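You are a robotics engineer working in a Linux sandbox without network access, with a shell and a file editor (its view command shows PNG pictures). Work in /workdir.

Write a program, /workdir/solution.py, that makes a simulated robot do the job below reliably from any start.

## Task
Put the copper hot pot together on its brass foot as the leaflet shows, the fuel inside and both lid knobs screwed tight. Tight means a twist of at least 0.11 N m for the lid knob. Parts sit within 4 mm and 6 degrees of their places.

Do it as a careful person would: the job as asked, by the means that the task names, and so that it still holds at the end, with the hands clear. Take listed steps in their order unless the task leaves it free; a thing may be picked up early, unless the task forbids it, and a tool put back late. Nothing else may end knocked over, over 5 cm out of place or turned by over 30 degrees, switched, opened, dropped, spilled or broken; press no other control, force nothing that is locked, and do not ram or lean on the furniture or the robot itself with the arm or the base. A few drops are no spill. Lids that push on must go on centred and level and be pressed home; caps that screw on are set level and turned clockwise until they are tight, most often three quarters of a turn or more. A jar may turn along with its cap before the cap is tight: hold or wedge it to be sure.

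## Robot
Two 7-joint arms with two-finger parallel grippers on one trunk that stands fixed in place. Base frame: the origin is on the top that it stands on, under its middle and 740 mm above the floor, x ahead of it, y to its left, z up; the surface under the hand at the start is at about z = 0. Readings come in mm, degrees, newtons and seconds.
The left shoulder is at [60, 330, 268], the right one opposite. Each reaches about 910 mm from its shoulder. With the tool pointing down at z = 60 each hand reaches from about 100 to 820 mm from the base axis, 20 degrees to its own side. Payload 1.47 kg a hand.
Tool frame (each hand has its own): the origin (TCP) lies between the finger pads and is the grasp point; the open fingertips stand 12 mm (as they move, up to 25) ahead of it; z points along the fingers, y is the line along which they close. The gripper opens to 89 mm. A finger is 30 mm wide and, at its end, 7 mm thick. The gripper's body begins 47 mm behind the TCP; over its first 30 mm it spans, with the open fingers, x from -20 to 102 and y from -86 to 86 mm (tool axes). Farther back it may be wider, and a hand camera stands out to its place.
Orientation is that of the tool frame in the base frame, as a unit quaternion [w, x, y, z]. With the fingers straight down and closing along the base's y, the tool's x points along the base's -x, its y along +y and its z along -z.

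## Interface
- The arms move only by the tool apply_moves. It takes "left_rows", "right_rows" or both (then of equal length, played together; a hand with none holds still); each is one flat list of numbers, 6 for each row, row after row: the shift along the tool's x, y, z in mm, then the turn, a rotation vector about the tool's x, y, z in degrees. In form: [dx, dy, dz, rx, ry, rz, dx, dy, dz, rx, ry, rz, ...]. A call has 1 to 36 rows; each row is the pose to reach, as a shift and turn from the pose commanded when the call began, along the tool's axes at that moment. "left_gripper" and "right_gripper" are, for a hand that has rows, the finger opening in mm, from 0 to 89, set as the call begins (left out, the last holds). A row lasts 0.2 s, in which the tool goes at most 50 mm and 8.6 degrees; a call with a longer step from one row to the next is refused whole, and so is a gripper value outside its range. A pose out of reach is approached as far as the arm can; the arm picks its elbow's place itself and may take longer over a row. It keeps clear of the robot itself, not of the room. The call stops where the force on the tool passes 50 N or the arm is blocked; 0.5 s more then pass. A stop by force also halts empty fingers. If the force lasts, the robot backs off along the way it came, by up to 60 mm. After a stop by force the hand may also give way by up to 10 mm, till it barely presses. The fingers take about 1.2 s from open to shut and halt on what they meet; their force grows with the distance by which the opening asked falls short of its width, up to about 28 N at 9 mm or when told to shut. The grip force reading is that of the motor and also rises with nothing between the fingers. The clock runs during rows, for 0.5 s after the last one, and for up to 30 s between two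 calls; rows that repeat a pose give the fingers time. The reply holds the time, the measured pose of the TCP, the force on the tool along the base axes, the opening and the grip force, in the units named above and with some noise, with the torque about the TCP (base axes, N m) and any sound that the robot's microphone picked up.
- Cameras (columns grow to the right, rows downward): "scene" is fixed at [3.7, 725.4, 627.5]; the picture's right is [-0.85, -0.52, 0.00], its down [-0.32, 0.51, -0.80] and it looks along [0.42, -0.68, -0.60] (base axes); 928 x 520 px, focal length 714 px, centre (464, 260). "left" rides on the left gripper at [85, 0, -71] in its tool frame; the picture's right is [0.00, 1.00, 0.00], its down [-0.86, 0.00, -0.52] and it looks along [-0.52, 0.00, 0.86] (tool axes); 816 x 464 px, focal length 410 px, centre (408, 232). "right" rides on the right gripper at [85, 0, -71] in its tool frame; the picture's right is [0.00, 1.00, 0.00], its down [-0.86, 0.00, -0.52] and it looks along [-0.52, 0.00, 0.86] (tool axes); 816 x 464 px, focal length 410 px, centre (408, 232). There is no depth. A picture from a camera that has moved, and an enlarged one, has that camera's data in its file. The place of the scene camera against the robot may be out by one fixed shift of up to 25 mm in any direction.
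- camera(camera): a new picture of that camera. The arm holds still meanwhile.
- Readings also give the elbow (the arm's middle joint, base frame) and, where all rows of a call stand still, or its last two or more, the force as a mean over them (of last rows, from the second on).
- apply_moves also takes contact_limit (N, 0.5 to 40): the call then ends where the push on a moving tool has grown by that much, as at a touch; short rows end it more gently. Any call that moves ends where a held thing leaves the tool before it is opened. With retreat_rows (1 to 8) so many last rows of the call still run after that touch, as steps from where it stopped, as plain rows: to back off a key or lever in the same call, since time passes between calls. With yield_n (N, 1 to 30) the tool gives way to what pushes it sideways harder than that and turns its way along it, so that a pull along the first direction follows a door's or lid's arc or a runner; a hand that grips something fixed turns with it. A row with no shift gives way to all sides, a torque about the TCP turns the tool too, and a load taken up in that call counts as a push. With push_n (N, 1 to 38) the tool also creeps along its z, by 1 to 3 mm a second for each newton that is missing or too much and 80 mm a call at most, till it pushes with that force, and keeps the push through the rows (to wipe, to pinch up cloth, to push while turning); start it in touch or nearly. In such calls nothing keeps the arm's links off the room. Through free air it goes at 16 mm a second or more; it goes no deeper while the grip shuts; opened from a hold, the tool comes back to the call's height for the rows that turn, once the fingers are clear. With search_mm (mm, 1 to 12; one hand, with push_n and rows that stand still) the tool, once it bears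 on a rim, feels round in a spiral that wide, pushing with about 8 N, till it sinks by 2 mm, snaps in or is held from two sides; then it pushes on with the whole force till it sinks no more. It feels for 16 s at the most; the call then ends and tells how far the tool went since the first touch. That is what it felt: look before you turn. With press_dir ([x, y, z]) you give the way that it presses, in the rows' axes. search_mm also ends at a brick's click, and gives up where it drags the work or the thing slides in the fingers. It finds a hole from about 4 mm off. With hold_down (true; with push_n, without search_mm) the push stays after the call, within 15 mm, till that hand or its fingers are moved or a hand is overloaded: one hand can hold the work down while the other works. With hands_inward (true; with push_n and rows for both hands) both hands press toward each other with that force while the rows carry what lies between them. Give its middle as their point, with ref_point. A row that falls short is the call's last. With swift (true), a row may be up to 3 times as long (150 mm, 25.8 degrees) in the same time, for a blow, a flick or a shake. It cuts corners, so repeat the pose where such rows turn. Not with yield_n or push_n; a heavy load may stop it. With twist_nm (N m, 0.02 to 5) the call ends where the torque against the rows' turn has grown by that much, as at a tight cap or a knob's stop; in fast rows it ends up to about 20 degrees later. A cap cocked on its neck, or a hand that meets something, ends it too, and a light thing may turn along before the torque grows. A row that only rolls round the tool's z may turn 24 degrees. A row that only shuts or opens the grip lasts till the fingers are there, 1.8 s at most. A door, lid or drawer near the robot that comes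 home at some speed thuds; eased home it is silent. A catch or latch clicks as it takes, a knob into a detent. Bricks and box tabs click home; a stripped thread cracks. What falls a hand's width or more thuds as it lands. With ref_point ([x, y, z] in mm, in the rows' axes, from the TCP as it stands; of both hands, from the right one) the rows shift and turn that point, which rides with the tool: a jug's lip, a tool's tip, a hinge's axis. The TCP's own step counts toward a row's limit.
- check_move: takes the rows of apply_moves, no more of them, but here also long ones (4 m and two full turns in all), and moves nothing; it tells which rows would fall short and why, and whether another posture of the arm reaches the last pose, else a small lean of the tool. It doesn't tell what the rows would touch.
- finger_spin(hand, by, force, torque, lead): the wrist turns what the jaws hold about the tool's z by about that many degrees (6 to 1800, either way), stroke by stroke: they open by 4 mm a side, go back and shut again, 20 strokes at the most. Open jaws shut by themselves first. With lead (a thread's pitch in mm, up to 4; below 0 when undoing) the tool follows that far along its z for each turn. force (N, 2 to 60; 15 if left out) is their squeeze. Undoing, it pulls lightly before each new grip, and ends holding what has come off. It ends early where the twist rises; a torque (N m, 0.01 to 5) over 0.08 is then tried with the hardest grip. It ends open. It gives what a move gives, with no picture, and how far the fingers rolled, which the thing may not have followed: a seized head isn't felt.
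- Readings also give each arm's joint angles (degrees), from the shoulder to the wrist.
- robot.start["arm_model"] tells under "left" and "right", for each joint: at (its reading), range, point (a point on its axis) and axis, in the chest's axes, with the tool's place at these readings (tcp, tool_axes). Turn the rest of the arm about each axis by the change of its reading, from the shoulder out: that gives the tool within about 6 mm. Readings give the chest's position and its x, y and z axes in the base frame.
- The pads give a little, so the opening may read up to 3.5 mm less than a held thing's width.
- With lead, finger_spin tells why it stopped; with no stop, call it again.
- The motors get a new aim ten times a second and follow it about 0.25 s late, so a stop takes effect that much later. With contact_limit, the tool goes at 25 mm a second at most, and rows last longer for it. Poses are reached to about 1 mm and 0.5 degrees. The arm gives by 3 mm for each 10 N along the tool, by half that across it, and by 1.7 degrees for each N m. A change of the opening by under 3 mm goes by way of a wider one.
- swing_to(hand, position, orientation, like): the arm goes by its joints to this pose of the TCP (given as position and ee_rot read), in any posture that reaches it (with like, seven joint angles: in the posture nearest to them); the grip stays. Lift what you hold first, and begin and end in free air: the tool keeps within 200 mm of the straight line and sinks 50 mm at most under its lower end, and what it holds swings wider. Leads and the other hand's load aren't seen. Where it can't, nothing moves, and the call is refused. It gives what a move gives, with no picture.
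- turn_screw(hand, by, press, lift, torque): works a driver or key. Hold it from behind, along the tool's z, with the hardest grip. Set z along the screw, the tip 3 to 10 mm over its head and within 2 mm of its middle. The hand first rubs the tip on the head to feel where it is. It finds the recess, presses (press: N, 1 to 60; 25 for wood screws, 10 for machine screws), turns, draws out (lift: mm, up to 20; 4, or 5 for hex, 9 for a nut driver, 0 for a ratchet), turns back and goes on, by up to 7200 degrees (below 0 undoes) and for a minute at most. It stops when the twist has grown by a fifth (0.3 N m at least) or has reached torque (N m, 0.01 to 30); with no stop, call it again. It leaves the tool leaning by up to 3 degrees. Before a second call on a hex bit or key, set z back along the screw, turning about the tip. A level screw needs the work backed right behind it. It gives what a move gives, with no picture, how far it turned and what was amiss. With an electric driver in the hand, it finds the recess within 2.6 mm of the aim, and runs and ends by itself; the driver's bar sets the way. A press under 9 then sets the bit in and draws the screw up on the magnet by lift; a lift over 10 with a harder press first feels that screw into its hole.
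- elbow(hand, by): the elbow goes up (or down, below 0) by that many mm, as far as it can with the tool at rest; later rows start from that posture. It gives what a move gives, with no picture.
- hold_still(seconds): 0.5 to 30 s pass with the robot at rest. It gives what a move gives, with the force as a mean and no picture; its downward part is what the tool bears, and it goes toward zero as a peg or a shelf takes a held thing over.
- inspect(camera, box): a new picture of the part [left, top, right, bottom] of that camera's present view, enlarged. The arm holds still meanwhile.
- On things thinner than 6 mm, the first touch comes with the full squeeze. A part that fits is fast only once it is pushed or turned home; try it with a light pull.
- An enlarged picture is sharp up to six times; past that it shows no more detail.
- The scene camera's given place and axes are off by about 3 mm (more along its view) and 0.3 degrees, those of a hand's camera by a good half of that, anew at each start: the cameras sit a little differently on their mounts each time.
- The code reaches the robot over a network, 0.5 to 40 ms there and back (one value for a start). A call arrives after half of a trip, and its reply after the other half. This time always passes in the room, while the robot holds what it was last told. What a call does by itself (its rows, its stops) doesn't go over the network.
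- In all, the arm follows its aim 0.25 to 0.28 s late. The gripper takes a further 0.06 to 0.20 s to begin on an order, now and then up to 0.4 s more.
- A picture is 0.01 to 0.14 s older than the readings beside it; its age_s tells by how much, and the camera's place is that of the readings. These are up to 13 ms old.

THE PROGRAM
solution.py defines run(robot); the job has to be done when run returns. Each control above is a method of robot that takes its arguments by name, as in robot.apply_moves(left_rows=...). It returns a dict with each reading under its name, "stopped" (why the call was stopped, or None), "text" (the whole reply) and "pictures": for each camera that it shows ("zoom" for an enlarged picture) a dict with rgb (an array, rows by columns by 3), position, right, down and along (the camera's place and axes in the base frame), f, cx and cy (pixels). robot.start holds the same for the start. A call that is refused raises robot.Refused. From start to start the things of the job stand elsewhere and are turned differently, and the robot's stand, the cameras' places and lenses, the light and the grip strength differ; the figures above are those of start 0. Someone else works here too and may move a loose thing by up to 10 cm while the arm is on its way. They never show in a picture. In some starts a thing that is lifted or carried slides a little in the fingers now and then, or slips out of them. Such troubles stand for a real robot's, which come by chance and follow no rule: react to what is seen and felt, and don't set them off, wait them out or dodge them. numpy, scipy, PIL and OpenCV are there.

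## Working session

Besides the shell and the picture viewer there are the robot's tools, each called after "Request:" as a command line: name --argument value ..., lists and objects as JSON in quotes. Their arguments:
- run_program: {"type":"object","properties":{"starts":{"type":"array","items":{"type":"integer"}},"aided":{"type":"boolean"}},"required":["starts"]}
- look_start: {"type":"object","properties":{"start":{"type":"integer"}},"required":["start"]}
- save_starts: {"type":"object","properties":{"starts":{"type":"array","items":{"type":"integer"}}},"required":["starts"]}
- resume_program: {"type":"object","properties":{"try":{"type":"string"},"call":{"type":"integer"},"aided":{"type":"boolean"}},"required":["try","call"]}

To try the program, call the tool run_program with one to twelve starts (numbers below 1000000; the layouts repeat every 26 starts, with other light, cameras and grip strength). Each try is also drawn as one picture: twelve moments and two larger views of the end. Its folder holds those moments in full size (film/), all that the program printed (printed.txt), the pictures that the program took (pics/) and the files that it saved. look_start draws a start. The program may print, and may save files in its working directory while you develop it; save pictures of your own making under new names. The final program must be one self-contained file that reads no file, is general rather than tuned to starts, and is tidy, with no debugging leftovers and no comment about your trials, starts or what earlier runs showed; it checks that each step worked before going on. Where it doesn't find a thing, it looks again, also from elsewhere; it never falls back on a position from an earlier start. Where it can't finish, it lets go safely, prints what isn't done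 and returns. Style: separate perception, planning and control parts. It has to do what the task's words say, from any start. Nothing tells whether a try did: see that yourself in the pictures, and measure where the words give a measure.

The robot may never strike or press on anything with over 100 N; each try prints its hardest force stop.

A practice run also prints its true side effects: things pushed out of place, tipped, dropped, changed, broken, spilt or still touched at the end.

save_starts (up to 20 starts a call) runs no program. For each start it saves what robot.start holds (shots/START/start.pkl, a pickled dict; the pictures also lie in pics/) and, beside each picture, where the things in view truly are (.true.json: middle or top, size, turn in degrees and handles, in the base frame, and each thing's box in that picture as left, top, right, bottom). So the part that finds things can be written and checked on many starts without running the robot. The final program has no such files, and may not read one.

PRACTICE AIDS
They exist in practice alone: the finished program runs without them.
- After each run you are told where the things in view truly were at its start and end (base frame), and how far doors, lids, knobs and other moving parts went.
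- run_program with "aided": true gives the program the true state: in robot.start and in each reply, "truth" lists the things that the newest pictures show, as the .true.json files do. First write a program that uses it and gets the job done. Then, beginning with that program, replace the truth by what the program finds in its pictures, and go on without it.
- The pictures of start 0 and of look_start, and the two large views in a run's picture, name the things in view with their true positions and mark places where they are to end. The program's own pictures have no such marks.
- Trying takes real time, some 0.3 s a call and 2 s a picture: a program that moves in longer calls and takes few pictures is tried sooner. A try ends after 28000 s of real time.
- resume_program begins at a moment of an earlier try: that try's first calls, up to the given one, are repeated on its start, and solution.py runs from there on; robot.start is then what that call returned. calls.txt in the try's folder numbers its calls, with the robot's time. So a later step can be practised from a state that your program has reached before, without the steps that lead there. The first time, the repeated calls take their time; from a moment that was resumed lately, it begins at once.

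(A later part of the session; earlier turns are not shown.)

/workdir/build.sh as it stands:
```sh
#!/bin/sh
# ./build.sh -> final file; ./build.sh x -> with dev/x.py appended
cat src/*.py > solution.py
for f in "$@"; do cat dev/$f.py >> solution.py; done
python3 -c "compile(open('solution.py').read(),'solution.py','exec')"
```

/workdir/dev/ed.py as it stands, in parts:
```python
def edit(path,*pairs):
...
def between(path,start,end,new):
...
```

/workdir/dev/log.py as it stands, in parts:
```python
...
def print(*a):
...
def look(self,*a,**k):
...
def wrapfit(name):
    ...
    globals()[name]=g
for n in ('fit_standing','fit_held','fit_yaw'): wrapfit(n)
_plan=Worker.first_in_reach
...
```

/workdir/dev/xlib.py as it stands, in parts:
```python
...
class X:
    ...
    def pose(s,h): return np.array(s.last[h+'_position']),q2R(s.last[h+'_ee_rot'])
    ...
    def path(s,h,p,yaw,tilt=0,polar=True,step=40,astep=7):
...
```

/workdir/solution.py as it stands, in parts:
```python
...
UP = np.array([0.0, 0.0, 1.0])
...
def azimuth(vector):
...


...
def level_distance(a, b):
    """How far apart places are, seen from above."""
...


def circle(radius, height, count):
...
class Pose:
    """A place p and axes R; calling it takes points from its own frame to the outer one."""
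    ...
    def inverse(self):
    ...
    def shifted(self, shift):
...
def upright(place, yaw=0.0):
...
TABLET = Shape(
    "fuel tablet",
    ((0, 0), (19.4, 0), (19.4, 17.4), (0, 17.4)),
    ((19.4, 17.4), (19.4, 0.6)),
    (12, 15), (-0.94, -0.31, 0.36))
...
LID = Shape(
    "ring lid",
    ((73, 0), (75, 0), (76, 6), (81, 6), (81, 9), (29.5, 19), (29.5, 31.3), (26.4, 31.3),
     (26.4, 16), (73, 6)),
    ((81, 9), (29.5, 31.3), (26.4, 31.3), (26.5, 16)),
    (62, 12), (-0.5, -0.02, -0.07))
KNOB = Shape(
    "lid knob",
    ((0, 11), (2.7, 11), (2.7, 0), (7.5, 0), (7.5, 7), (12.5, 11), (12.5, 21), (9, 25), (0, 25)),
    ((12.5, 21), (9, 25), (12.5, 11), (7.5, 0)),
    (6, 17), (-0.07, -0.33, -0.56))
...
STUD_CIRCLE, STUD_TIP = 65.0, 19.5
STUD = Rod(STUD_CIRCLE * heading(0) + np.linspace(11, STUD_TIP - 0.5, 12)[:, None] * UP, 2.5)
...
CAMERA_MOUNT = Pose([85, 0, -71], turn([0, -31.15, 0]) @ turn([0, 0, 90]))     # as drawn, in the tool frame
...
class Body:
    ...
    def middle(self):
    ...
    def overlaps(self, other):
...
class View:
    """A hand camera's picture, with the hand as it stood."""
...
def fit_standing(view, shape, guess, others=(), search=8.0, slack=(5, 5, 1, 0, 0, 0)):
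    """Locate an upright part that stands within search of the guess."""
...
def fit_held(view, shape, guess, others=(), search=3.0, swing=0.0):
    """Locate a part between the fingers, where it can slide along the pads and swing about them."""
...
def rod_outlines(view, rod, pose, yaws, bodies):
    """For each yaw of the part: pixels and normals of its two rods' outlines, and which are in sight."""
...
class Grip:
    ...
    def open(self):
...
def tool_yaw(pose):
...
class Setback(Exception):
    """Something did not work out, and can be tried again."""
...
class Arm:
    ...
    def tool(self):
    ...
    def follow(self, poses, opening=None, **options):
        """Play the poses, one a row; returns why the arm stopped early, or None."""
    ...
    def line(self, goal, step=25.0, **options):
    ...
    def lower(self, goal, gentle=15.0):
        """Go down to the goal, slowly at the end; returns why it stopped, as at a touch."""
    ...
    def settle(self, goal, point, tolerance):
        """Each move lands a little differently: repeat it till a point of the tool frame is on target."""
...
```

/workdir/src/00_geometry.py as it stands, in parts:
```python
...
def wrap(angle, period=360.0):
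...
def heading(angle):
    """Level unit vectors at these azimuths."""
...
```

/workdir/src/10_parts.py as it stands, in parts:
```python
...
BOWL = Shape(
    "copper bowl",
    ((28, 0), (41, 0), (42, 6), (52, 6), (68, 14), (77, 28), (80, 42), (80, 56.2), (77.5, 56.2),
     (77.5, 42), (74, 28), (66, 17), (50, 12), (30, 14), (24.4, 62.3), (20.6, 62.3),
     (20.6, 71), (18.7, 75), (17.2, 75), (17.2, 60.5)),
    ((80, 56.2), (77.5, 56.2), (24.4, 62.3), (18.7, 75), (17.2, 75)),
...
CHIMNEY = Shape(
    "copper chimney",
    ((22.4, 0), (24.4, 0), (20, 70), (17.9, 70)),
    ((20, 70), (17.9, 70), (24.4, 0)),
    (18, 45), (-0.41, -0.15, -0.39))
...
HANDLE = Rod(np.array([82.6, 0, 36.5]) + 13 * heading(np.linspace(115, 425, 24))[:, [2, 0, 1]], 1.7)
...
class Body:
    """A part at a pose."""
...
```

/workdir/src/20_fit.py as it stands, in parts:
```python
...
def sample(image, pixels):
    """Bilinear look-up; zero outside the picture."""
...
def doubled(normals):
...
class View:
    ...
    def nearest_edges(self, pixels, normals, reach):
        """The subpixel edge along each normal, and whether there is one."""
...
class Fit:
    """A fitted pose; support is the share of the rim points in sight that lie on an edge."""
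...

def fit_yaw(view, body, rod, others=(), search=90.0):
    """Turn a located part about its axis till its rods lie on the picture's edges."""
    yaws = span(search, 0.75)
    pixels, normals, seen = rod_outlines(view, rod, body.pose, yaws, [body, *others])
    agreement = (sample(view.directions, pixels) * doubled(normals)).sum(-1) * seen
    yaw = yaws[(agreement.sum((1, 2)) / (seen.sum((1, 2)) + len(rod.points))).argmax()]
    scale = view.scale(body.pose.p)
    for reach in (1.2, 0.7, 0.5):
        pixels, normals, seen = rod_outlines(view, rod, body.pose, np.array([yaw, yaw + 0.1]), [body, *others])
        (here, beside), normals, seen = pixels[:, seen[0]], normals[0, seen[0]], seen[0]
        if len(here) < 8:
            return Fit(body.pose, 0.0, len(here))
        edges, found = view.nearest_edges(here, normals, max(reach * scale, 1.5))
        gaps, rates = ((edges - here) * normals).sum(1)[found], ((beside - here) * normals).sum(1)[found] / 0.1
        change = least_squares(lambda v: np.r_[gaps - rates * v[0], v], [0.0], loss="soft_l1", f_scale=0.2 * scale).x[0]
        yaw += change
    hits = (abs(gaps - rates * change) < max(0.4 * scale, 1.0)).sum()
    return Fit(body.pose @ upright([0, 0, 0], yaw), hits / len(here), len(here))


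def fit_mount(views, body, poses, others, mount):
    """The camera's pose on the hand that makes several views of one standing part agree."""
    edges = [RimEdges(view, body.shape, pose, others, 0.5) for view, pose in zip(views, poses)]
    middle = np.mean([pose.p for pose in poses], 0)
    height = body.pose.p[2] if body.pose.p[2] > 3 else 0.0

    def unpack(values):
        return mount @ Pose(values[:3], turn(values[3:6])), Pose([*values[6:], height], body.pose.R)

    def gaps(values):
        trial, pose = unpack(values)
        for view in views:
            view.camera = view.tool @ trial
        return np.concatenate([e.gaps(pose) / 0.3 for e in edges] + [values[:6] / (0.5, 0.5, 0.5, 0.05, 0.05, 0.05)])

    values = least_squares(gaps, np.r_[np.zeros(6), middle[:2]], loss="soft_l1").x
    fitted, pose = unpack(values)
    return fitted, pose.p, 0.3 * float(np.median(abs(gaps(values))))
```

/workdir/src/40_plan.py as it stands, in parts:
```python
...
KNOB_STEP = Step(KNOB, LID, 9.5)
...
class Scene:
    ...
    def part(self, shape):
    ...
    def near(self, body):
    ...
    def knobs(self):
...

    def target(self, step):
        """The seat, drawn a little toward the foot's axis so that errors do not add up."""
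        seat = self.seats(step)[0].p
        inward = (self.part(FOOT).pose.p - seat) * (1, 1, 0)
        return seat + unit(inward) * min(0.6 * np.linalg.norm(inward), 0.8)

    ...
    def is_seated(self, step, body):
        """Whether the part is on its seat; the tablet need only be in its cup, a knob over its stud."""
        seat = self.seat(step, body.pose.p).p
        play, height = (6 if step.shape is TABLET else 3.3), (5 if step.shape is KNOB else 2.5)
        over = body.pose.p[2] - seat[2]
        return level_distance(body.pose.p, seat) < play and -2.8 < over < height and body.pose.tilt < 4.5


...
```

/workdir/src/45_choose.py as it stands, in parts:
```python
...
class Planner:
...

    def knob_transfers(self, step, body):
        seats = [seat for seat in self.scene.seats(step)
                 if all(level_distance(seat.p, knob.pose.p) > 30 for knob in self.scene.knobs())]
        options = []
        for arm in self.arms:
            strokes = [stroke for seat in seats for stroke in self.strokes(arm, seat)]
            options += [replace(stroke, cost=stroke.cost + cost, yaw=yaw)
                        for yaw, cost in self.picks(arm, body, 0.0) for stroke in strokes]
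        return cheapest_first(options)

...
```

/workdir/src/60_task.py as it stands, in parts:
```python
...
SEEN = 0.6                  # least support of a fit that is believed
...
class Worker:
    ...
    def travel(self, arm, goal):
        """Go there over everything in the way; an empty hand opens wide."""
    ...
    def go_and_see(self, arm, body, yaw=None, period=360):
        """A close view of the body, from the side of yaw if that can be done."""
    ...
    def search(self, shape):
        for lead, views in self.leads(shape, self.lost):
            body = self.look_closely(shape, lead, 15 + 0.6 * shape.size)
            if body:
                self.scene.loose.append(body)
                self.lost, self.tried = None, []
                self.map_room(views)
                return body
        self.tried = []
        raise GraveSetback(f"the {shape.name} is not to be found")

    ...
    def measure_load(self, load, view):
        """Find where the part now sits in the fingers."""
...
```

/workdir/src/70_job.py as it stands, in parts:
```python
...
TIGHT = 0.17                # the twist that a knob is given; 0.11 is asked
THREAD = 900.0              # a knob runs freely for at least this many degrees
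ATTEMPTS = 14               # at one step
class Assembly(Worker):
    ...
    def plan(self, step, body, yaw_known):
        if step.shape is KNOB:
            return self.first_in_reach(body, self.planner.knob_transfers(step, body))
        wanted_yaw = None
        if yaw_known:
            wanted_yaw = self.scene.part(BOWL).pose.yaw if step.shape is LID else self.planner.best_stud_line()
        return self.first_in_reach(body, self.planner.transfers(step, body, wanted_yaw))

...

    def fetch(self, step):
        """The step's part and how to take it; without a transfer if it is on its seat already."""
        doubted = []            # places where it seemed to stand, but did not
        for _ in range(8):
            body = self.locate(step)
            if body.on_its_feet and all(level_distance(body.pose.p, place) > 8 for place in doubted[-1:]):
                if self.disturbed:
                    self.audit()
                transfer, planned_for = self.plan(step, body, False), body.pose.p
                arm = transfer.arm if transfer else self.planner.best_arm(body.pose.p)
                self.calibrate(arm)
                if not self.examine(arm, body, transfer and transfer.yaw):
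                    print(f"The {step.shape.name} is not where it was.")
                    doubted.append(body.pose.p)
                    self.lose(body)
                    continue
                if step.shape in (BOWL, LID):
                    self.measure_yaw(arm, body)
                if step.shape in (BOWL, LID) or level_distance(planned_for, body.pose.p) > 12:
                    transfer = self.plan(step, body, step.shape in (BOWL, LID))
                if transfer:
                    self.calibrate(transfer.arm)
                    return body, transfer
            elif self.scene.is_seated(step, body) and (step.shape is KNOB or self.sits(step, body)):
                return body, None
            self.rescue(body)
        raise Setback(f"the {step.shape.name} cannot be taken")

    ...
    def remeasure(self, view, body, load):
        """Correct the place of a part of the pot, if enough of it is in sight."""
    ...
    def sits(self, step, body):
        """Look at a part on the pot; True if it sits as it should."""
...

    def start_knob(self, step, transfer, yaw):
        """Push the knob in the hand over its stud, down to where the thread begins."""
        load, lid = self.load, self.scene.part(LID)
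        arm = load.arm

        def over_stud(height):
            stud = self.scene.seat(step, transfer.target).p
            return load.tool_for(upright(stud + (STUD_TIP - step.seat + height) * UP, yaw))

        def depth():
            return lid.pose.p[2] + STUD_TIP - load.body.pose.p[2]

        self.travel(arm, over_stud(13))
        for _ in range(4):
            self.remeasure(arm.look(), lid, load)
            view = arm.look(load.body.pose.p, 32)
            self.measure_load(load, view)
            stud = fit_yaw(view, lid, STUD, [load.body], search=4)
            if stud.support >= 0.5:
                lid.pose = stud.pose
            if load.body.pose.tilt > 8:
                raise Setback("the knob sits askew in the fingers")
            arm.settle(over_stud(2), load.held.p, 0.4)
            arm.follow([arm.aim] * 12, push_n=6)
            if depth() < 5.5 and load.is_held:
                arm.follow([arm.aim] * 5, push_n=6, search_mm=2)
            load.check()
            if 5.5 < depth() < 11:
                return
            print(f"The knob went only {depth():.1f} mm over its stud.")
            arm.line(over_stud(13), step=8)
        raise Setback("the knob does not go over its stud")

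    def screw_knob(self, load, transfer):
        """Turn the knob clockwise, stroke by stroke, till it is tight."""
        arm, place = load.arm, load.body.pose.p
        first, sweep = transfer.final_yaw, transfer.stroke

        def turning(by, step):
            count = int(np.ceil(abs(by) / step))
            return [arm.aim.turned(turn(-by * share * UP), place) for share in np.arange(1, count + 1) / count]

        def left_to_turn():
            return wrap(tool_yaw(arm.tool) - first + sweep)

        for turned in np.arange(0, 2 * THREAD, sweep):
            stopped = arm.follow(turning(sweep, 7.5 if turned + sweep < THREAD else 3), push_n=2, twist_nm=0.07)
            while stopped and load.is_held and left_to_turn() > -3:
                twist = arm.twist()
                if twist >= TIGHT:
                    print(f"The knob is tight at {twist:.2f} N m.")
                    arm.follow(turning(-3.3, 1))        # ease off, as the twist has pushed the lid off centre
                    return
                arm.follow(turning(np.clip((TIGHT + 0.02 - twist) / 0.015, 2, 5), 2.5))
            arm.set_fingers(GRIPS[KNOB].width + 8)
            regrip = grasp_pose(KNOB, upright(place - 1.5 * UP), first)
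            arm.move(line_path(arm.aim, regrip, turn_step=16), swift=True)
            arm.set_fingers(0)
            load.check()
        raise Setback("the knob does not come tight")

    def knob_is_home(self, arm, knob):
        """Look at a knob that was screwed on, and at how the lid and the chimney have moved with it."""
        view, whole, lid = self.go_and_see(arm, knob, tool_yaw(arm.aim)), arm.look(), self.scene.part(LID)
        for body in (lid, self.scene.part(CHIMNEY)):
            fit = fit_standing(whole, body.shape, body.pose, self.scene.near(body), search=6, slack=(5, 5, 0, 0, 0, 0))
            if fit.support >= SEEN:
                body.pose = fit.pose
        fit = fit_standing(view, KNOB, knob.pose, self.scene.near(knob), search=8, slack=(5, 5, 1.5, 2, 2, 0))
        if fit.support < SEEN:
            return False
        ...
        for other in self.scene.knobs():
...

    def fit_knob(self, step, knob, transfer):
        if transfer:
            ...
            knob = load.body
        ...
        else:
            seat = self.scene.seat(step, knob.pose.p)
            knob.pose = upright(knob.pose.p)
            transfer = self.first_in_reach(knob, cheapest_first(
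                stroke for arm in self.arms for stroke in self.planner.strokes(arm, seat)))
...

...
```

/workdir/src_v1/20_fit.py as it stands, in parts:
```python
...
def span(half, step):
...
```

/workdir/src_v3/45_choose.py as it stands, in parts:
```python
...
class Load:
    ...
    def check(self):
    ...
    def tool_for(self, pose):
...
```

Request:
resume_program --try "024_start2011" --call 339 --aided true

```text
start 2011: the program crashed; ended at 396 s after 1 calls; force stops 0; side effects: cp knob0 is still touched; picture: runs/025_start2011/film.png
truly, at the start (base frame, mm): brass foot middle [338.0, 256.0, 7.0], turned -92.0 degrees; fuel cup middle [482.0, 309.0, 11.0], turned 99.0 degrees; fuel tablet middle [353.0, 392.0, 9.0], turned -92.0 degrees; vented stand middle [403.0, 503.0, 29.0], turned 106.0 degrees; copper bowl middle [207.0, 546.0, 38.0], turned 160.0 degrees; copper chimney middle [238.0, 125.0, 35.0], turned -173.0 degrees; ring lid middle [330.0, -34.0, 16.0], turned -9.0 degrees; brass damper middle [313.0, 118.0, 16.0], turned 7.0 degrees; lid knob middle [456.0, -35.0, 13.0], turned -118.0 degrees; lid knob middle [390.0, 108.0, 13.0], turned -119.0 degrees; copper pot leaflet middle [634.0, 278.0, 133.0], turned -91.0 degrees; bitter melon ring middle [375.0, 708.0, 13.0], turned 141.0 degrees; bitter melon ring middle [302.0, 708.0, 13.0], turned 124.0 degrees; bitter melon ring middle [229.0, 708.0, 13.0], turned 107.0 degrees; slotted divider middle [346.0, -186.0, 37.0], turned 0.0 degrees; food tray middle [266.0, 745.0, 6.0], turned -90.0 degrees
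truly, at the end (base frame, mm): brass foot middle [338.0, 256.0, 7.0], turned -92.0 degrees; fuel cup middle [338.0, 255.0, 17.0], turned 47.0 degrees; vented stand middle [338.0, 255.0, 35.0], turned 61.0 degrees; copper bowl middle [338.0, 254.0, 94.0], turned 75.0 degrees; copper chimney middle [338.0, 254.0, 153.0], turned -143.0 degrees; ring lid middle [340.0, 254.0, 122.0], turned 75.0 degrees; lid knob middle [345.0, 313.0, 141.0], turned -6.0 degrees; copper pot leaflet middle [634.0, 278.0, 133.0], turned -91.0 degrees; square pot middle [346.0, -475.0, 32.0], turned -90.0 degrees; bitter melon ring middle [375.0, 708.0, 13.0], turned 141.0 degrees; bitter melon ring middle [302.0, 708.0, 13.0], turned 124.0 degrees; bitter melon ring middle [229.0, 708.0, 13.0], turned 107.0 degrees
start [341.0, 321.5, 163.9] F [-0.4, 0.4, 0.3] T [-0.03, 0.01, 0.01] w 24.5 None None
     copper bowl [338.0, 254.0, 94.0] 0
     ring lid [340.0, 254.0, 122.0] 0
     lid knob [345.0, 313.0, 141.0] 1
     lid knob [390.0, 108.0, 13.0] 0
Traceback (most recent call last):
  File "solution.py", line 2244, in run
    show('cam',robot.camera(camera='left'))
    ~~~~^^^^^^^^^^^^^^^^^^^^^^^^^^^^^^^^^^^
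  File "solution.py", line 2240, in show
    print(tag,r['left_position'],'F',r['left_ft_force'],'T',r['left_wrist_torque'],'w',r['left_grip_width'],r.get('stopped'),r.get('sound'))
              ~^^^^^^^^^^^^^^^^^
KeyError: 'left_position'
```

```bash
cd /workdir && ./build.sh && cat > dev/off1.py <<'EOF'
import sys,json; sys.path.insert(0,'/workdir')
from solution import *
np.set_printoptions(precision=1,suppress=True)
def load(run,name,opening):
    j=json.load(open(f'/workdir/runs/{run}/pics/{name}.json')); j['rgb']=cv2.imread(f'/workdir/runs/{run}/pics/{name}.png')[...,::-1].copy()
    R=np.array([j['right'],j['down'],j['along']]).T; u,_,vt=np.linalg.svd(R); cam=Pose(j['position'],u@vt)
    return View(j,CAMERA_MOUNT,cam@CAMERA_MOUNT.inverse(),opening)
EOF
cat > /tmp/a.py <<'EOF'
exec(open('/workdir/dev/off1.py').read())
run='024_start2011'
for n in ('374_left','375_zoom','383_left'):
    v=load(run,n,24.5); print(n,'tool',v.tool.p,round(tool_yaw(v.tool),1))
    g=upright(v.tool.p-34.5*UP)
    f=fit_held(v,KNOB,g,swing=3); print('  knob rel',f.pose.p-v.tool.p,round(f.pose.tilt,1),round(f.support,2),f.points)
    f=fit_held(v,KNOB,g,search=9,swing=18); print('  wide rel',f.pose.p-v.tool.p,round(f.pose.tilt,1),round(f.support,2),f.points)
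    f=fit_standing(v,LID,upright([339,254,106],75),[],search=5,slack=(5,5,3,2,2,0)); print('  lid',f.pose.p,round(f.pose.tilt,1),round(f.support,2))
EOF
python3 /tmp/a.py
```

```text
374_left tool [357.3 317.3 172.5] 112.5
  knob rel [ -0.8   0.1 -34.4] 0.9 0.79 117
  wide rel [ -0.8   0.1 -34.4] 0.9 0.79 117
  lid [337.9 255.1 107. ] 0.1 0.94
375_zoom tool [357.3 317.3 172.5] 112.5
  knob rel [ -0.9   0.4 -34. ] 0.9 0.91 117
  wide rel [ -0.9   0.4 -34. ] 0.9 0.91 117
  lid [337.9 255.4 106.3] 0.9 0.88
383_left tool [353.9 317.  171.3] 112.5
  knob rel [ -1.1   0.9 -36.7] 2.7 0.68 117
  wide rel [ -1.1   0.9 -36.7] 2.7 0.68 117
  lid [336.1 254.4 109.1] 0.6 0.38
```

```bash
cd /workdir && cat > /tmp/a.py <<'EOF'
exec(open('/workdir/dev/off1.py').read())
import glob
T={2002:((191,55),-165,-163),2003:((269,269),-108,75),2004:((223,370),104,104),2005:((222,382),102,-75),2006:((223,49),47,-133),2007:((277,84),-35,-30),2008:((233,46),151,151),2009:((298,71),-32,-30),2010:((266,63),42,45),2012:((139,-5),-64,118),2013:((285,267),-107,-107)}
for s,(xy,by,ly) in T.items():
    run=f'024_start{s}'
    fs=[f.split('/')[-1][:-4] for f in sorted(glob.glob(f'/workdir/runs/{run}/pics/*.png'),key=lambda f:int(f.split('/')[-1].split('_')[0])) if 'zoom' not in f and 'scene' not in f]
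    for n in fs[-4:]:
        v=load(run,n,89)
        if v.tool.p[2]<190 or v.tool.p[2]>330: continue
        lid=Body(LID,upright([*xy,106],ly)); ch=Body(CHIMNEY,upright([*xy,118.3]))
        f=fit_standing(v,LID,lid.pose,[ch],search=6,slack=(5,5,0,0,0,0)); lid.pose=f.pose
        g=fit_standing(v,CHIMNEY,ch.pose,[lid],search=6,slack=(5,5,0,0,0,0)); ch.pose=g.pose
        if f.support<.6: continue
        o=''
        for c in (lid.pose.p,ch.pose.p):
            bowl=Body(BOWL,upright([*c[:2],56],by+4))
            h=fit_yaw(v,bowl,HANDLE,[lid,ch],search=12); o+=f' | err {wrap(h.pose.yaw-by,180):5.1f} sup {h.support:.2f} n {h.points}'
        print(s,n,f'view {wrap(tool_yaw(v.tool)-by,180):4.0f} lid {f.support:.2f} ch {g.support:.2f}',o)
EOF
python3 /tmp/a.py; grep -h -A1 "look.*start_knob" runs/02[13]_*/trace.txt | grep "ring lid guess" | awk '{print $(NF-4)}' | sort -n | head -8 | tr '\n' ' '
```

```text
2002 344_left view    7 lid 0.83 ch 1.00  | err  -0.3 sup 0.33 n 48 | err   1.0 sup 0.35 n 48
2002 471_left view    6 lid 0.84 ch 0.79  | err   0.2 sup 0.58 n 48 | err  -0.0 sup 0.54 n 48
2003 430_left view    3 lid 0.75 ch 0.96  | err  -0.3 sup 0.46 n 48 | err  -0.8 sup 0.54 n 48
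2003 539_left view    7 lid 0.82 ch 0.86  | err   0.2 sup 0.62 n 48 | err  -0.2 sup 0.56 n 48
2003 556_left view    3 lid 0.80 ch 0.92  | err  -1.9 sup 0.29 n 48 | err  -0.6 sup 0.54 n 48
2004 360_left view    6 lid 0.63 ch 0.78  | err  -0.9 sup 0.35 n 48 | err  -1.9 sup 0.46 n 48
2004 477_left view    8 lid 0.61 ch 0.87  | err   0.3 sup 0.52 n 48 | err   0.3 sup 0.33 n 48
2004 495_left view    1 lid 0.64 ch 0.76  | err  -0.2 sup 0.46 n 48 | err  -2.5 sup 0.52 n 48
2005 494_left view   11 lid 0.77 ch 0.72  | err   1.0 sup 0.42 n 48 | err   0.7 sup 0.40 n 48
2005 511_left view    1 lid 0.81 ch 0.71  | err   0.9 sup 0.50 n 48 | err   0.6 sup 0.62 n 48
2005 528_left view    3 lid 0.64 ch 0.73  | err  -0.3 sup 0.48 n 48 | err  -0.3 sup 0.33 n 48
2006 413_right view    1 lid 0.85 ch 0.86  | err   2.0 sup 0.48 n 48 | err   0.7 sup 0.69 n 48
2009 390_right view    8 lid 0.84 ch 0.85  | err   2.2 sup 0.56 n 48 | err   1.3 sup 0.33 n 48
2009 499_right view   12 lid 0.70 ch 0.46  | err   0.6 sup 0.56 n 48 | err   0.0 sup 0.52 n 48
2012 411_left view    7 lid 0.89 ch 0.97  | err   2.8 sup 0.46 n 48 | err   2.7 sup 0.52 n 48
0.54 0.71 0.74 0.74 0.75 0.79 0.79 0.80 
```

```bash
cd /workdir && cat > /tmp/a.py <<'EOF'
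exec(open('/workdir/dev/off1.py').read())
import glob
T={2002:((191,55),-165,-163),2003:((269,269),-108,75),2004:((223,370),104,104),2005:((222,382),102,-75),2006:((223,49),47,-133),2007:((277,84),-35,-30),2008:((233,46),151,151),2009:((298,71),-32,-30),2010:((266,63),42,45),2012:((139,-5),-64,118),2013:((285,267),-107,-107)}
crops=[]
for s,(xy,by,ly) in T.items():
    run=f'024_start{s}'
    fs=[f.split('/')[-1][:-4] for f in sorted(glob.glob(f'/workdir/runs/{run}/pics/*.png'),key=lambda f:int(f.split('/')[-1].split('_')[0])) if 'zoom' not in f and 'scene' not in f]
    for n in fs[-1:]:
        v=load(run,n,89)
        lid=Body(LID,upright([*xy,106],ly)); ch=Body(CHIMNEY,upright([*xy,118.3]))
        f=fit_standing(v,LID,lid.pose,[ch],search=6,slack=(5,5,0,0,0,0)); lid.pose=f.pose
        g=fit_standing(v,CHIMNEY,ch.pose,[lid],search=6,slack=(5,5,0,0,0,0)); ch.pose=g.pose
        o=''; c=(lid.pose.p+ch.pose.p)/2
        for off in (4,28):
            hs=[(fit_yaw(v,Body(BOWL,upright(np.r_[c[:2],56]+r*heading(by),by+off)),HANDLE,[lid,ch],search=10),r) for r in (-2,-1,0,1,2)]
            h,r=max(hs,key=lambda x:x[0].support); o+=f' | err {wrap(h.pose.yaw-by,180):5.1f} sup {h.support:.2f} n {h.points} r {r}'
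            if off==4: best=h
        print(s,n,v.tool.p,f'view {wrap(tool_yaw(v.tool)-by,180):4.0f} lid {f.support:.2f} ch {g.support:.2f}',o)
        im=cv2.resize(v.rgb[...,::-1],None,fx=.5,fy=.5); crops.append(im)
crops.append(0*crops[0]); cv2.imwrite('v/a.png',np.vstack([np.hstack(crops[i:i+3]) for i in (0,3,6,9)]))
EOF
python3 /tmp/a.py
```

```text
2002 471_left [115.   31.8 233.5] view    6 lid 0.84 ch 0.79  | err   0.1 sup 0.58 n 48 r 0 | err  22.9 sup 0.27 n 48 r 1
2003 556_left [290.5 344.6 232.3] view    3 lid 0.80 ch 0.92  | err   0.0 sup 0.56 n 48 r 0 | err  22.2 sup 0.29 n 48 r 0
2004 495_left [204.4 445.5 233.2] view    1 lid 0.64 ch 0.76  | err  -0.4 sup 0.54 n 48 r 2 | err  30.5 sup 0.25 n 48 r 1
2005 528_left [202.3 455.7 232.1] view    3 lid 0.64 ch 0.73  | err   0.5 sup 0.52 n 48 r -2 | err  31.7 sup 0.38 n 48 r -2
2006 529_left [169.   -8.3 235.2] view    4 lid 0.40 ch 0.48  | err   0.4 sup 0.62 n 48 r 1 | err  20.2 sup 0.38 n 48 r 0
2007 540_right [342.8  44.2 230.6] view    5 lid 0.30 ch 0.54  | err   2.0 sup 0.40 n 48 r -1 | err  35.9 sup 0.33 n 48 r 0
2008 732_right [301.9   7.8 233.6] view   10 lid 0.43 ch 0.40  | err  -0.7 sup 0.46 n 48 r 2 | err  31.5 sup 0.40 n 48 r -2
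2009 499_right [229.7 106.5 234.3] view   12 lid 0.70 ch 0.46  | err   0.3 sup 0.54 n 48 r -1 | err  34.7 sup 0.27 n 48 r -2
2010 521_left [322.4 120.2 231.9] view    3 lid 0.52 ch 0.75  | err  -0.4 sup 0.54 n 48 r 1 | err  34.4 sup 0.33 n 48 r -1
2012 552_right [104.9  65.6 230. ] view  -11 lid 0.38 ch 0.53  | err   0.6 sup 0.46 n 48 r 2 | err  27.4 sup 0.27 n 48 r -2
2013 541_left [307.6 344.4 232.2] view   -0 lid 0.49 ch 0.86  | err  -0.5 sup 0.60 n 48 r -1 | err  19.4 sup 0.25 n 48 r -2
```

View /workdir/v/a.png

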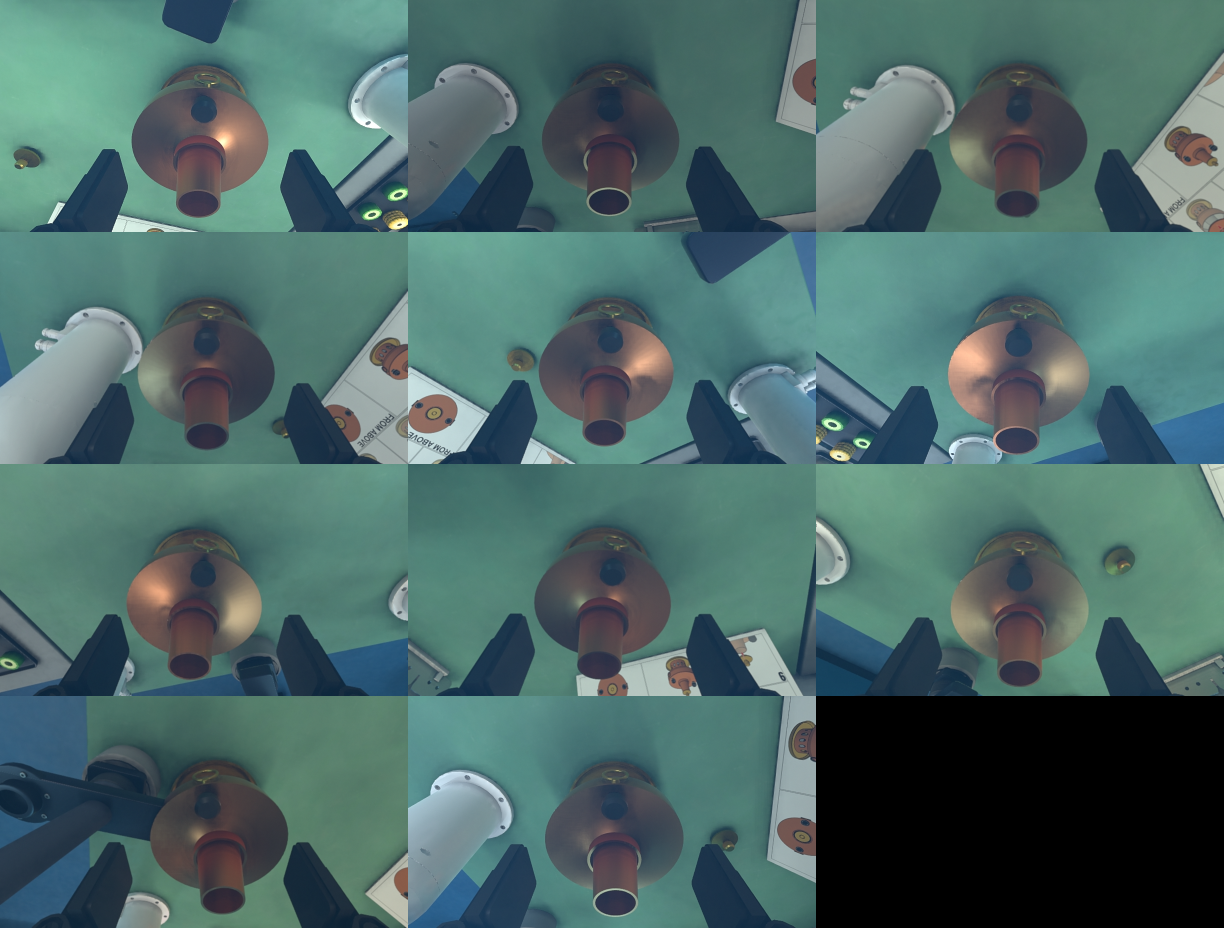

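```bash
cd /workdir && cat > /tmp/a.py <<'EOF'
import sys,pickle,glob; sys.path.insert(0,'/workdir')
from solution import *
for r in sorted(glob.glob('/workdir/runs/023_*')):
    LOG,FITS=pickle.load(open(r+'/log.pkl','rb')); o=''
    by=[f for f in FITS if f[0]=='fit_yaw' and f[2]=='copper bowl'][-1]; by=Pose(by[5],by[6])
    for i,e in enumerate(LOG):
        if e[0].split()[1].startswith('knob_is_home'):
            v=View(dict(rgb=cv2.imdecode(e[1],1),f=e[2],cx=e[3][0],cy=e[3][1]),Pose(),Pose(e[6],e[7]),e[8]); v.camera=Pose(e[4],e[5])
            f=[f for f in FITS if f[1]==i]
            lid,ch=Body(LID,Pose(f[0][5],f[0][6])),Body(CHIMNEY,Pose(f[1][5],f[1][6]))
            c=(lid.pose.p+ch.pose.p)/2
            h=fit_yaw(v,Body(BOWL,upright([*c[:2],by.p[2]],by.yaw)),HANDLE,[lid,ch],search=10)
            o+=f' | {f[0][7]:.2f} {f[1][7]:.2f} turn {wrap(h.pose.yaw-by.yaw):4.1f} s {h.support:.2f}'
    print(r[-4:],o)
EOF
python3 /tmp/a.py
```

```text
1006  | 0.84 0.86 turn  0.0 s 0.50 | 0.83 0.89 turn  0.3 s 0.54
1007  | 0.85 0.94 turn -0.1 s 0.44 | 0.87 0.99 turn -0.5 s 0.65 | 0.86 0.80 turn -1.0 s 0.54
1009  | 0.88 0.88 turn -1.4 s 0.46 | 0.79 0.71 turn -0.7 s 0.44 | 0.86 0.86 turn -3.7 s 0.31 | 0.89 0.88 turn  0.0 s 0.00
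1010  | 0.87 0.88 turn  0.9 s 0.56 | 0.81 0.81 turn -3.2 s 0.56 | 0.91 0.88 turn -3.9 s 0.62 | 0.81 0.88 turn -4.3 s 0.40
1011  | 0.90 0.76 turn  0.9 s 0.62 | 0.89 0.91 turn  0.0 s 0.00 | 0.89 0.86 turn  0.6 s 0.62
1012  | 0.77 0.73 turn  0.1 s 0.58 | 0.75 0.71 turn  4.0 s 0.42 | 0.62 0.66 turn  5.3 s 0.25
1013  | 0.82 0.86 turn -2.1 s 0.44 | 0.81 0.88 turn -1.9 s 0.42
1016  | 0.87 0.99 turn -0.2 s 0.56 | 0.84 0.81 turn -0.9 s 0.48 | 0.87 1.00 turn -1.3 s 0.56
1017  | 0.80 0.91 turn -1.0 s 0.52 | 0.85 1.00 turn -1.7 s 0.71 | 0.91 0.96 turn -2.3 s 0.67
1024  | 0.86 0.99 turn -2.3 s 0.56 | 0.81 0.92 turn -5.6 s 0.56 | 0.84 0.81 turn -5.0 s 0.40
1029  | 0.81 0.61 turn -0.1 s 0.50 | 0.84 0.83 turn -1.6 s 0.33
1034  | 0.89 1.00 turn  1.7 s 0.65 | 0.79 0.85 turn  1.2 s 0.62
```

```bash
cd /workdir && cat > /tmp/a.py <<'EOF'
import sys,pickle,glob; sys.path.insert(0,'/workdir')
from solution import *
ims=[]
for s in ('1012','1009','1010'):
    r='/workdir/runs/023_start'+s
    LOG,FITS=pickle.load(open(r+'/log.pkl','rb'))
    by=[f for f in FITS if f[0]=='fit_yaw' and f[2]=='copper bowl'][-1]; by=Pose(by[5],by[6]); row=[]
    for i,e in enumerate(LOG):
        if e[0].split()[1].startswith('knob_is_home'):
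            v=View(dict(rgb=cv2.imdecode(e[1],1),f=e[2],cx=e[3][0],cy=e[3][1]),Pose(),Pose(e[6],e[7]),e[8]); v.camera=Pose(e[4],e[5])
            f=[f for f in FITS if f[1]==i]
            lid,ch=Body(LID,Pose(f[0][5],f[0][6])),Body(CHIMNEY,Pose(f[1][5],f[1][6]))
            c=(lid.pose.p+ch.pose.p)/2; b=Body(BOWL,upright([*c[:2],by.p[2]],by.yaw))
            h=fit_yaw(v,b,HANDLE,[lid,ch],search=10)
            px,_,seen=rod_outlines(v,HANDLE,h.pose,np.array([0.]),[b,lid,ch]); px=px[0][seen[0]]
            if not len(px): continue
            m=px.mean(0).astype(int)-(50,35); im=cv2.resize(v.rgb[m[1]:m[1]+70,m[0]:m[0]+100,::-1],None,fx=4,fy=4,interpolation=cv2.INTER_CUBIC)
            for p in px: cv2.circle(im,((p-m)*4).astype(int).tolist(),1,(0,255,255),-1)
            row.append(im)
    ims.append(np.hstack(row[-3:]))
cv2.imwrite('v/a.png',np.vstack(ims))
EOF
python3 /tmp/a.py
```

```text
(no output)
```

View /workdir/v/a.png

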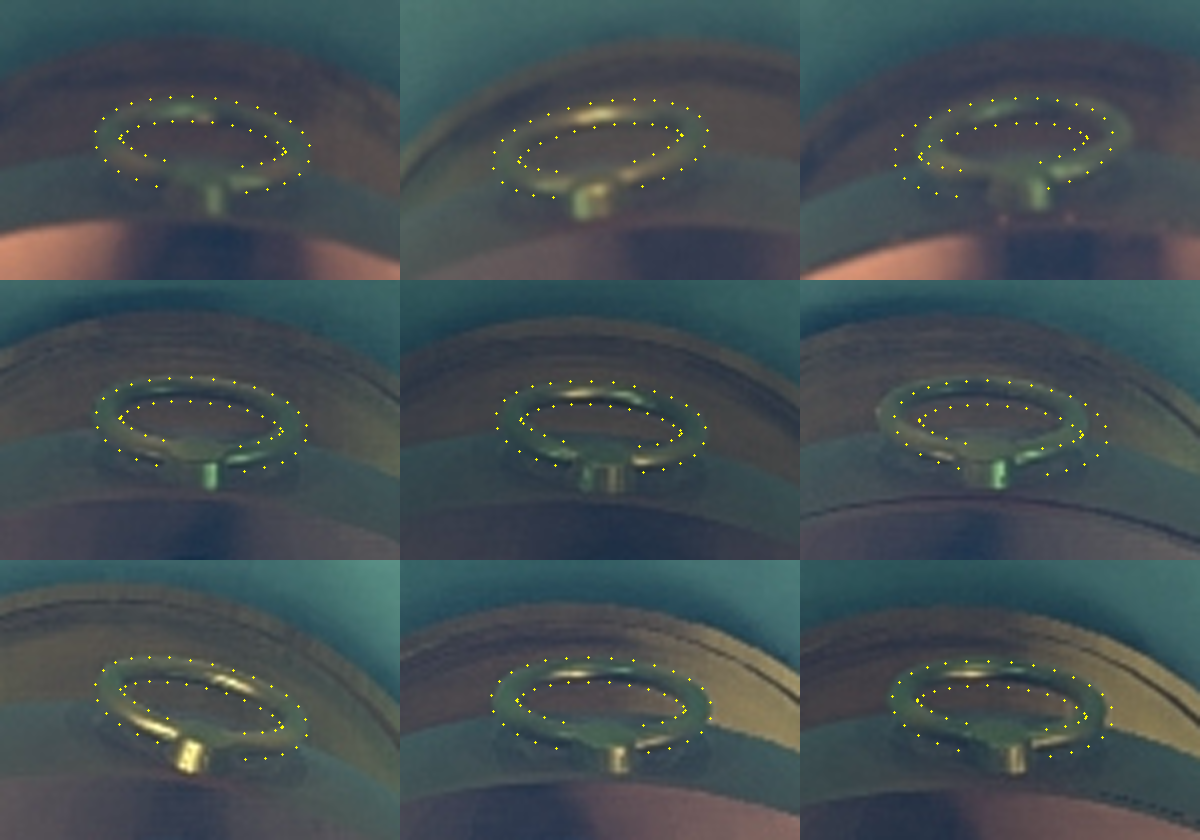

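```bash
cd /workdir && cat > /tmp/e2.py <<'EOF'
exec(open('/workdir/dev/ed.py').read())
between('src/20_fit.py','def fit_yaw(','def fit_mount(','''def refine_yaw(view, body, rod, others, yaw):
    """Least-squares fit of the rods' outlines to the nearest edges, from the part turned by yaw."""
    scale = view.scale(body.pose.p)
    for reach in (1.2, 0.7, 0.5):
        pixels, normals, seen = rod_outlines(view, rod, body.pose, np.array([yaw, yaw + 0.1]), [body, *others])
        (here, beside), normals = pixels[:, seen[0]], normals[0, seen[0]]
        if len(here) < 8:
            return Fit(body.pose, 0.0, len(here))
        edges, found = view.nearest_edges(here, normals, max(reach * scale, 1.5))
        gaps, rates = ((edges - here) * normals).sum(1)[found], ((beside - here) * normals).sum(1)[found] / 0.1
        change = least_squares(lambda v: np.r_[gaps - rates * v[0], v], [0.0], loss="soft_l1", f_scale=0.2 * scale).x[0]
        yaw += change
    hits = (abs(gaps - rates * change) < max(0.4 * scale, 1.0)).sum()
    return Fit(body.pose @ upright([0, 0, 0], yaw), hits / len(here), len(here))


def fit_yaw(view, body, rod, others=(), search=90.0):
    """Turn a located part about its axis till its rods lie on the picture's edges."""
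    yaws = span(search, 0.75)
    pixels, normals, seen = rod_outlines(view, rod, body.pose, yaws, [body, *others])
    agreement = (sample(view.directions, pixels) * doubled(normals)).sum(-1) * seen
    scores = agreement.sum((1, 2)) / (seen.sum((1, 2)) + len(rod.points))
    fits = []
    for _ in range(3):
        yaw = yaws[scores.argmax()]
        fits.append(refine_yaw(view, body, rod, others, yaw))
        scores[abs(yaws - yaw) < 1.4] = -1
    return max(fits, key=lambda fit: fit.support * fit.points / (fit.points + len(rod.points)))


''')
edit('src/40_plan.py',
'''    def target(self, step):''','''    def free_studs(self):
        return [seat for seat in self.seats(KNOB_STEP)
                if all(level_distance(seat.p, knob.pose.p) > 30 for knob in self.knobs())]

    def is_on_stud(self, knob):
        """Whether a knob may have caught the thread, so that it would drag the lid along."""
        seat = Body(KNOB, self.seat(KNOB_STEP, knob.middle))
        return level_distance(knob.middle, seat.middle) < 7 and abs(knob.middle[2] - seat.middle[2]) < 8

    def target(self, step):''',
'''        """Whether the part is on its seat; the tablet need only be in its cup, a knob over its stud."""
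        seat = self.seat(step, body.pose.p).p
        play, height = (6 if step.shape is TABLET else 3.3), (5 if step.shape is KNOB else 2.5)
''','''        """Whether the part is on its seat; the tablet need only be in its cup."""
        seat = self.seat(step, body.pose.p).p
        play, height = (6 if step.shape is TABLET else 3.3), (1 if step.shape is KNOB else 2.5)
''')
edit('src/45_choose.py',
'''    def knob_transfers(self, step, body):
        seats = [seat for seat in self.scene.seats(step)
                 if all(level_distance(seat.p, knob.pose.p) > 30 for knob in self.scene.knobs())]
        options = []
        for arm in self.arms:
            strokes = [stroke for seat in seats for stroke in self.strokes(arm, seat)]
''','''    def knob_transfers(self, body):
        options = []
        for arm in self.arms:
            strokes = [stroke for seat in self.scene.free_studs() for stroke in self.strokes(arm, seat)]
''')
edit('src/60_task.py',
'''            if body:
                self.scene.loose.append(body)
''','''            if body and not any(body.overlaps(other) for other in self.scene.others() if other.shape is shape):
                self.scene.loose.append(body)
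''')
edit('src/70_job.py',
'''knob_transfers(step, body)''','''knob_transfers(body)''',
'''            elif self.scene.is_seated(step, body) and (step.shape is KNOB or self.sits(step, body)):
                return body, None
''','''            elif self.is_in_place(step, body):
                return body, None
''',
'''    def fetch(self, step):''','''    def is_in_place(self, step, body):
        """Whether a part that was found on the pot can stay where it is."""
        if step.shape is KNOB:
            return self.scene.is_on_stud(body)
        return self.scene.is_seated(step, body) and self.sits(step, body)

    def fetch(self, step):''',
'''THREAD = 900.0 ''','''ENTRY = 8.0                 # how far a knob goes over its stud before the thread takes
THREAD = 900.0 ''',
'''            knob.pose = upright(knob.pose.p)
            transfer =''','''            knob.pose = upright([*knob.middle[:2], seat.p[2] + 1])
            transfer =''',
'''            seat = self.scene.seat(step, knob.pose.p)
''','''            seat = self.scene.seat(step, knob.middle)
''')
between('src/70_job.py','    def start_knob(','    def screw_knob(','''    def start_knob(self, step, transfer, yaw):
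        """Push the knob in the hand over its stud, down to where the thread begins."""
        load, lid = self.load, self.scene.part(LID)
        arm = load.arm

        def over_stud(height):
            stud = self.scene.seat(step, transfer.target).p
            return load.tool_for(upright(stud + (STUD_TIP - step.seat + height) * UP, yaw))

        def depth():
            return lid.pose.p[2] + STUD_TIP - load.body.pose.p[2]

        self.travel(arm, over_stud(13))
        self.remeasure(arm.look(), lid, load)
        for _ in range(4):
            view = arm.look(load.body.pose.p, 32)
            self.measure_load(load, view)
            stud = fit_yaw(view, lid, STUD, [load.body], search=4)
            if stud.support >= 0.5:
                lid.pose = stud.pose
            if load.body.pose.tilt > 8:
                raise Setback("the knob sits askew in the fingers")
            arm.settle(over_stud(2), load.held.p, 0.4)
            arm.follow([arm.aim] * 12, push_n=6)
            if depth() < ENTRY - 1.5 and load.is_held:
                arm.follow([arm.aim] * 6, push_n=6)
            if depth() < 3 and load.is_held:
                arm.follow([arm.aim] * 5, push_n=6, search_mm=2)
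            load.check()
            if depth() >= 3 or not self.lifts_off(load, over_stud(13)):
                load.held = load.held.shifted((ENTRY - depth()) * UP)
                return
            print("The knob has missed its stud.")
        raise Setback("the knob does not go over its stud")

    def lifts_off(self, load, goal):
        """Lift the knob off its stud; if the lid comes up with it, put both down again and return False."""
        arm, lid, down = load.arm, self.scene.part(LID), load.arm.aim
        arm.line(goal, step=5)
        others = [load.body, *self.scene.near(lid)]
        fit = fit_standing(arm.look(), LID, lid.pose, others, search=3, slack=(2, 2, 0, 0, 0, 0))
        if fit.support >= SEEN:
            lid.pose = fit.pose
        else:
            arm.lower(down)
        return fit.support >= SEEN

''')
between('src/70_job.py','    def knob_is_home(','    def fit_knob(','''    def measure_top(self, view):
        """Find how the lid, the chimney and the bowl's handles have moved as a knob was tightened."""
        lid, chimney, bowl = (self.scene.part(shape) for shape in (LID, CHIMNEY, BOWL))
        for body in (lid, chimney):
            fit = fit_standing(view, body.shape, body.pose, self.scene.near(body), search=6, slack=(5, 5, 0, 0, 0, 0))
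            if fit.support >= SEEN:
                body.pose = fit.pose
        bowl.pose = upright([*(lid.pose.p + chimney.pose.p)[:2] / 2, bowl.pose.p[2]], bowl.pose.yaw)
        handles = fit_yaw(view, bowl, HANDLE, self.scene.near(bowl), search=10)
        if handles.support >= 0.38 and handles.points >= 20:
            bowl.pose = handles.pose

    def knob_is_home(self, arm, knob):
        """Look at a knob that was screwed on; True if it is down on the lid."""
        lid = self.scene.part(LID)
        view = self.go_and_see(arm, knob, azimuth(knob.pose.p - lid.pose.p))
        self.measure_top(arm.look())
        fit = fit_standing(view, KNOB, knob.pose, self.scene.near(knob), search=8, slack=(5, 5, 1.5, 2, 2, 0))
        if fit.support < SEEN:
            return False
        lid.pose = upright(lid.pose.p, lid.pose.yaw + wrap(azimuth(fit.pose.p - lid.pose.p) - lid.pose.yaw, 180))
        for other in self.scene.knobs():
            other.pose = self.scene.seat(KNOB_STEP, other.pose.p)
        knob.pose = upright(fit.pose.p)
        return self.scene.is_seated(KNOB_STEP, Body(KNOB, fit.pose))

''')
edit('dev/log.py',"for n in ('fit_standing','fit_held','fit_yaw'): wrapfit(n)","for n in ('fit_standing','fit_held','fit_yaw'): wrapfit(n)")
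EOF
python3 /tmp/e2.py && ./build.sh && python3 dev/lint.py && cat > /tmp/b.py <<'EOF'
import sys,pickle,glob; sys.path.insert(0,'/workdir')
from solution import *
for r in sorted(glob.glob('/workdir/runs/023_*')):
    LOG,FITS=pickle.load(open(r+'/log.pkl','rb')); o=''
    def view(i):
        e=LOG[i]; v=View(dict(rgb=cv2.imdecode(e[1],1),f=e[2],cx=e[3][0],cy=e[3][1]),Pose(),Pose(e[6],e[7]),e[8]); v.camera=Pose(e[4],e[5]); return v
    for f in FITS:
        if f[0]=='fit_yaw':
            who=LOG[f[1]][0]; sh=LID if f[2]=='ring lid' else BOWL
            if 'start_knob' in who: continue
            b=Body(sh,Pose(f[3],f[4])); oth=[Body(CHIMNEY,upright([*f[3][:2],118.3]))] if sh is LID and abs(f[3][2]-106)<3 else []
            h=fit_yaw(view(f[1]),b,STUD if sh is LID else HANDLE,oth,search=15 if 'seat' in who else 90)
            d=wrap(h.pose.yaw-Pose(f[5],f[6]).yaw,180)
            if abs(d)>.5: o+=f' | {f[2][-4:]} {f[7]:.2f}->{h.support:.2f} n{h.points} d {d:.1f}'
    by=[f for f in FITS if f[0]=='fit_yaw' and f[2]=='copper bowl'][-1]; by=Pose(by[5],by[6]); o+=' ##'
    for i,e in enumerate(LOG):
        if e[0].split()[1].startswith('knob_is_home'):
            f=[f for f in FITS if f[1]==i]
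            lid,ch=Body(LID,Pose(f[0][5],f[0][6])),Body(CHIMNEY,Pose(f[1][5],f[1][6]))
            c=(lid.pose.p+ch.pose.p)/2
            h=fit_yaw(view(i),Body(BOWL,upright([*c[:2],by.p[2]],by.yaw)),HANDLE,[lid,ch],search=10)
            o+=f' {wrap(h.pose.yaw-by.yaw):4.1f}/{h.support:.2f}'
    print(r[-4:],o)
EOF
python3 /tmp/b.py
```

```text
once: ['__call__', '__matmul__']
undefined: set()
go_to_view unused {'yaw'}
attrs never read: set()
methods never used: []
2282 lines
1006  |  lid 0.59->0.68 n22 d 0.7 ##  0.0/0.50  0.3/0.54
1007  ## -0.1/0.44 -0.5/0.65 -1.0/0.54
1009  | bowl 0.27->0.35 n48 d -14.1 ## -1.4/0.46  0.8/0.46 -0.1/0.48  0.0/0.00
1010  ##  0.9/0.56 -3.2/0.56 -3.9/0.62 -4.8/0.46
1011  ##  0.9/0.62  0.0/0.00  0.6/0.62
1012  | bowl 0.42->0.46 n48 d 4.3 ##  0.1/0.58  4.0/0.42  1.3/0.33
1013  | bowl 0.21->0.43 n46 d 4.3 ## -2.1/0.44 -1.9/0.42
1016  ## -0.2/0.56 -0.9/0.48 -1.3/0.60
1017  | bowl 0.44->0.59 n34 d -44.7 ## -1.0/0.52 -1.7/0.79 -2.3/0.67
1024  | bowl 0.52->0.50 n48 d -1.1 ## -2.3/0.56 -5.6/0.56 -5.0/0.40
1029  |  lid 0.40->0.47 n43 d 4.9 ## -0.1/0.50 -1.6/0.33
1034  ##  1.7/0.65  0.9/0.67
```

```bash
cd /workdir && cat > dev/caught.py <<'EOF'


_sk=Assembly.start_knob
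def start_knob(self,step,transfer,yaw):
    _sk(self,step,transfer,yaw)
    if not self.scene.knobs():
        r=self.lifts_off(self.load,self.load.arm.aim.shifted(15*UP)); print(f'TEST lifts_off {r}')
        if r: self.load.arm.lower(self.load.arm.aim.shifted(-15*UP))
Assembly.start_knob=start_knob
_kh2=Assembly.knob_is_home; ONCE=[]
def knob_is_home(self,arm,knob):
    r=_kh2(self,arm,knob)
    if len(self.scene.knobs())==1 and not ONCE and knob not in self.scene.built: ONCE.append(1); print('TEST pretend not home'); return False
    return r
Assembly.knob_is_home=knob_is_home
EOF
./build.sh log caught
```

```text
(no output)
```

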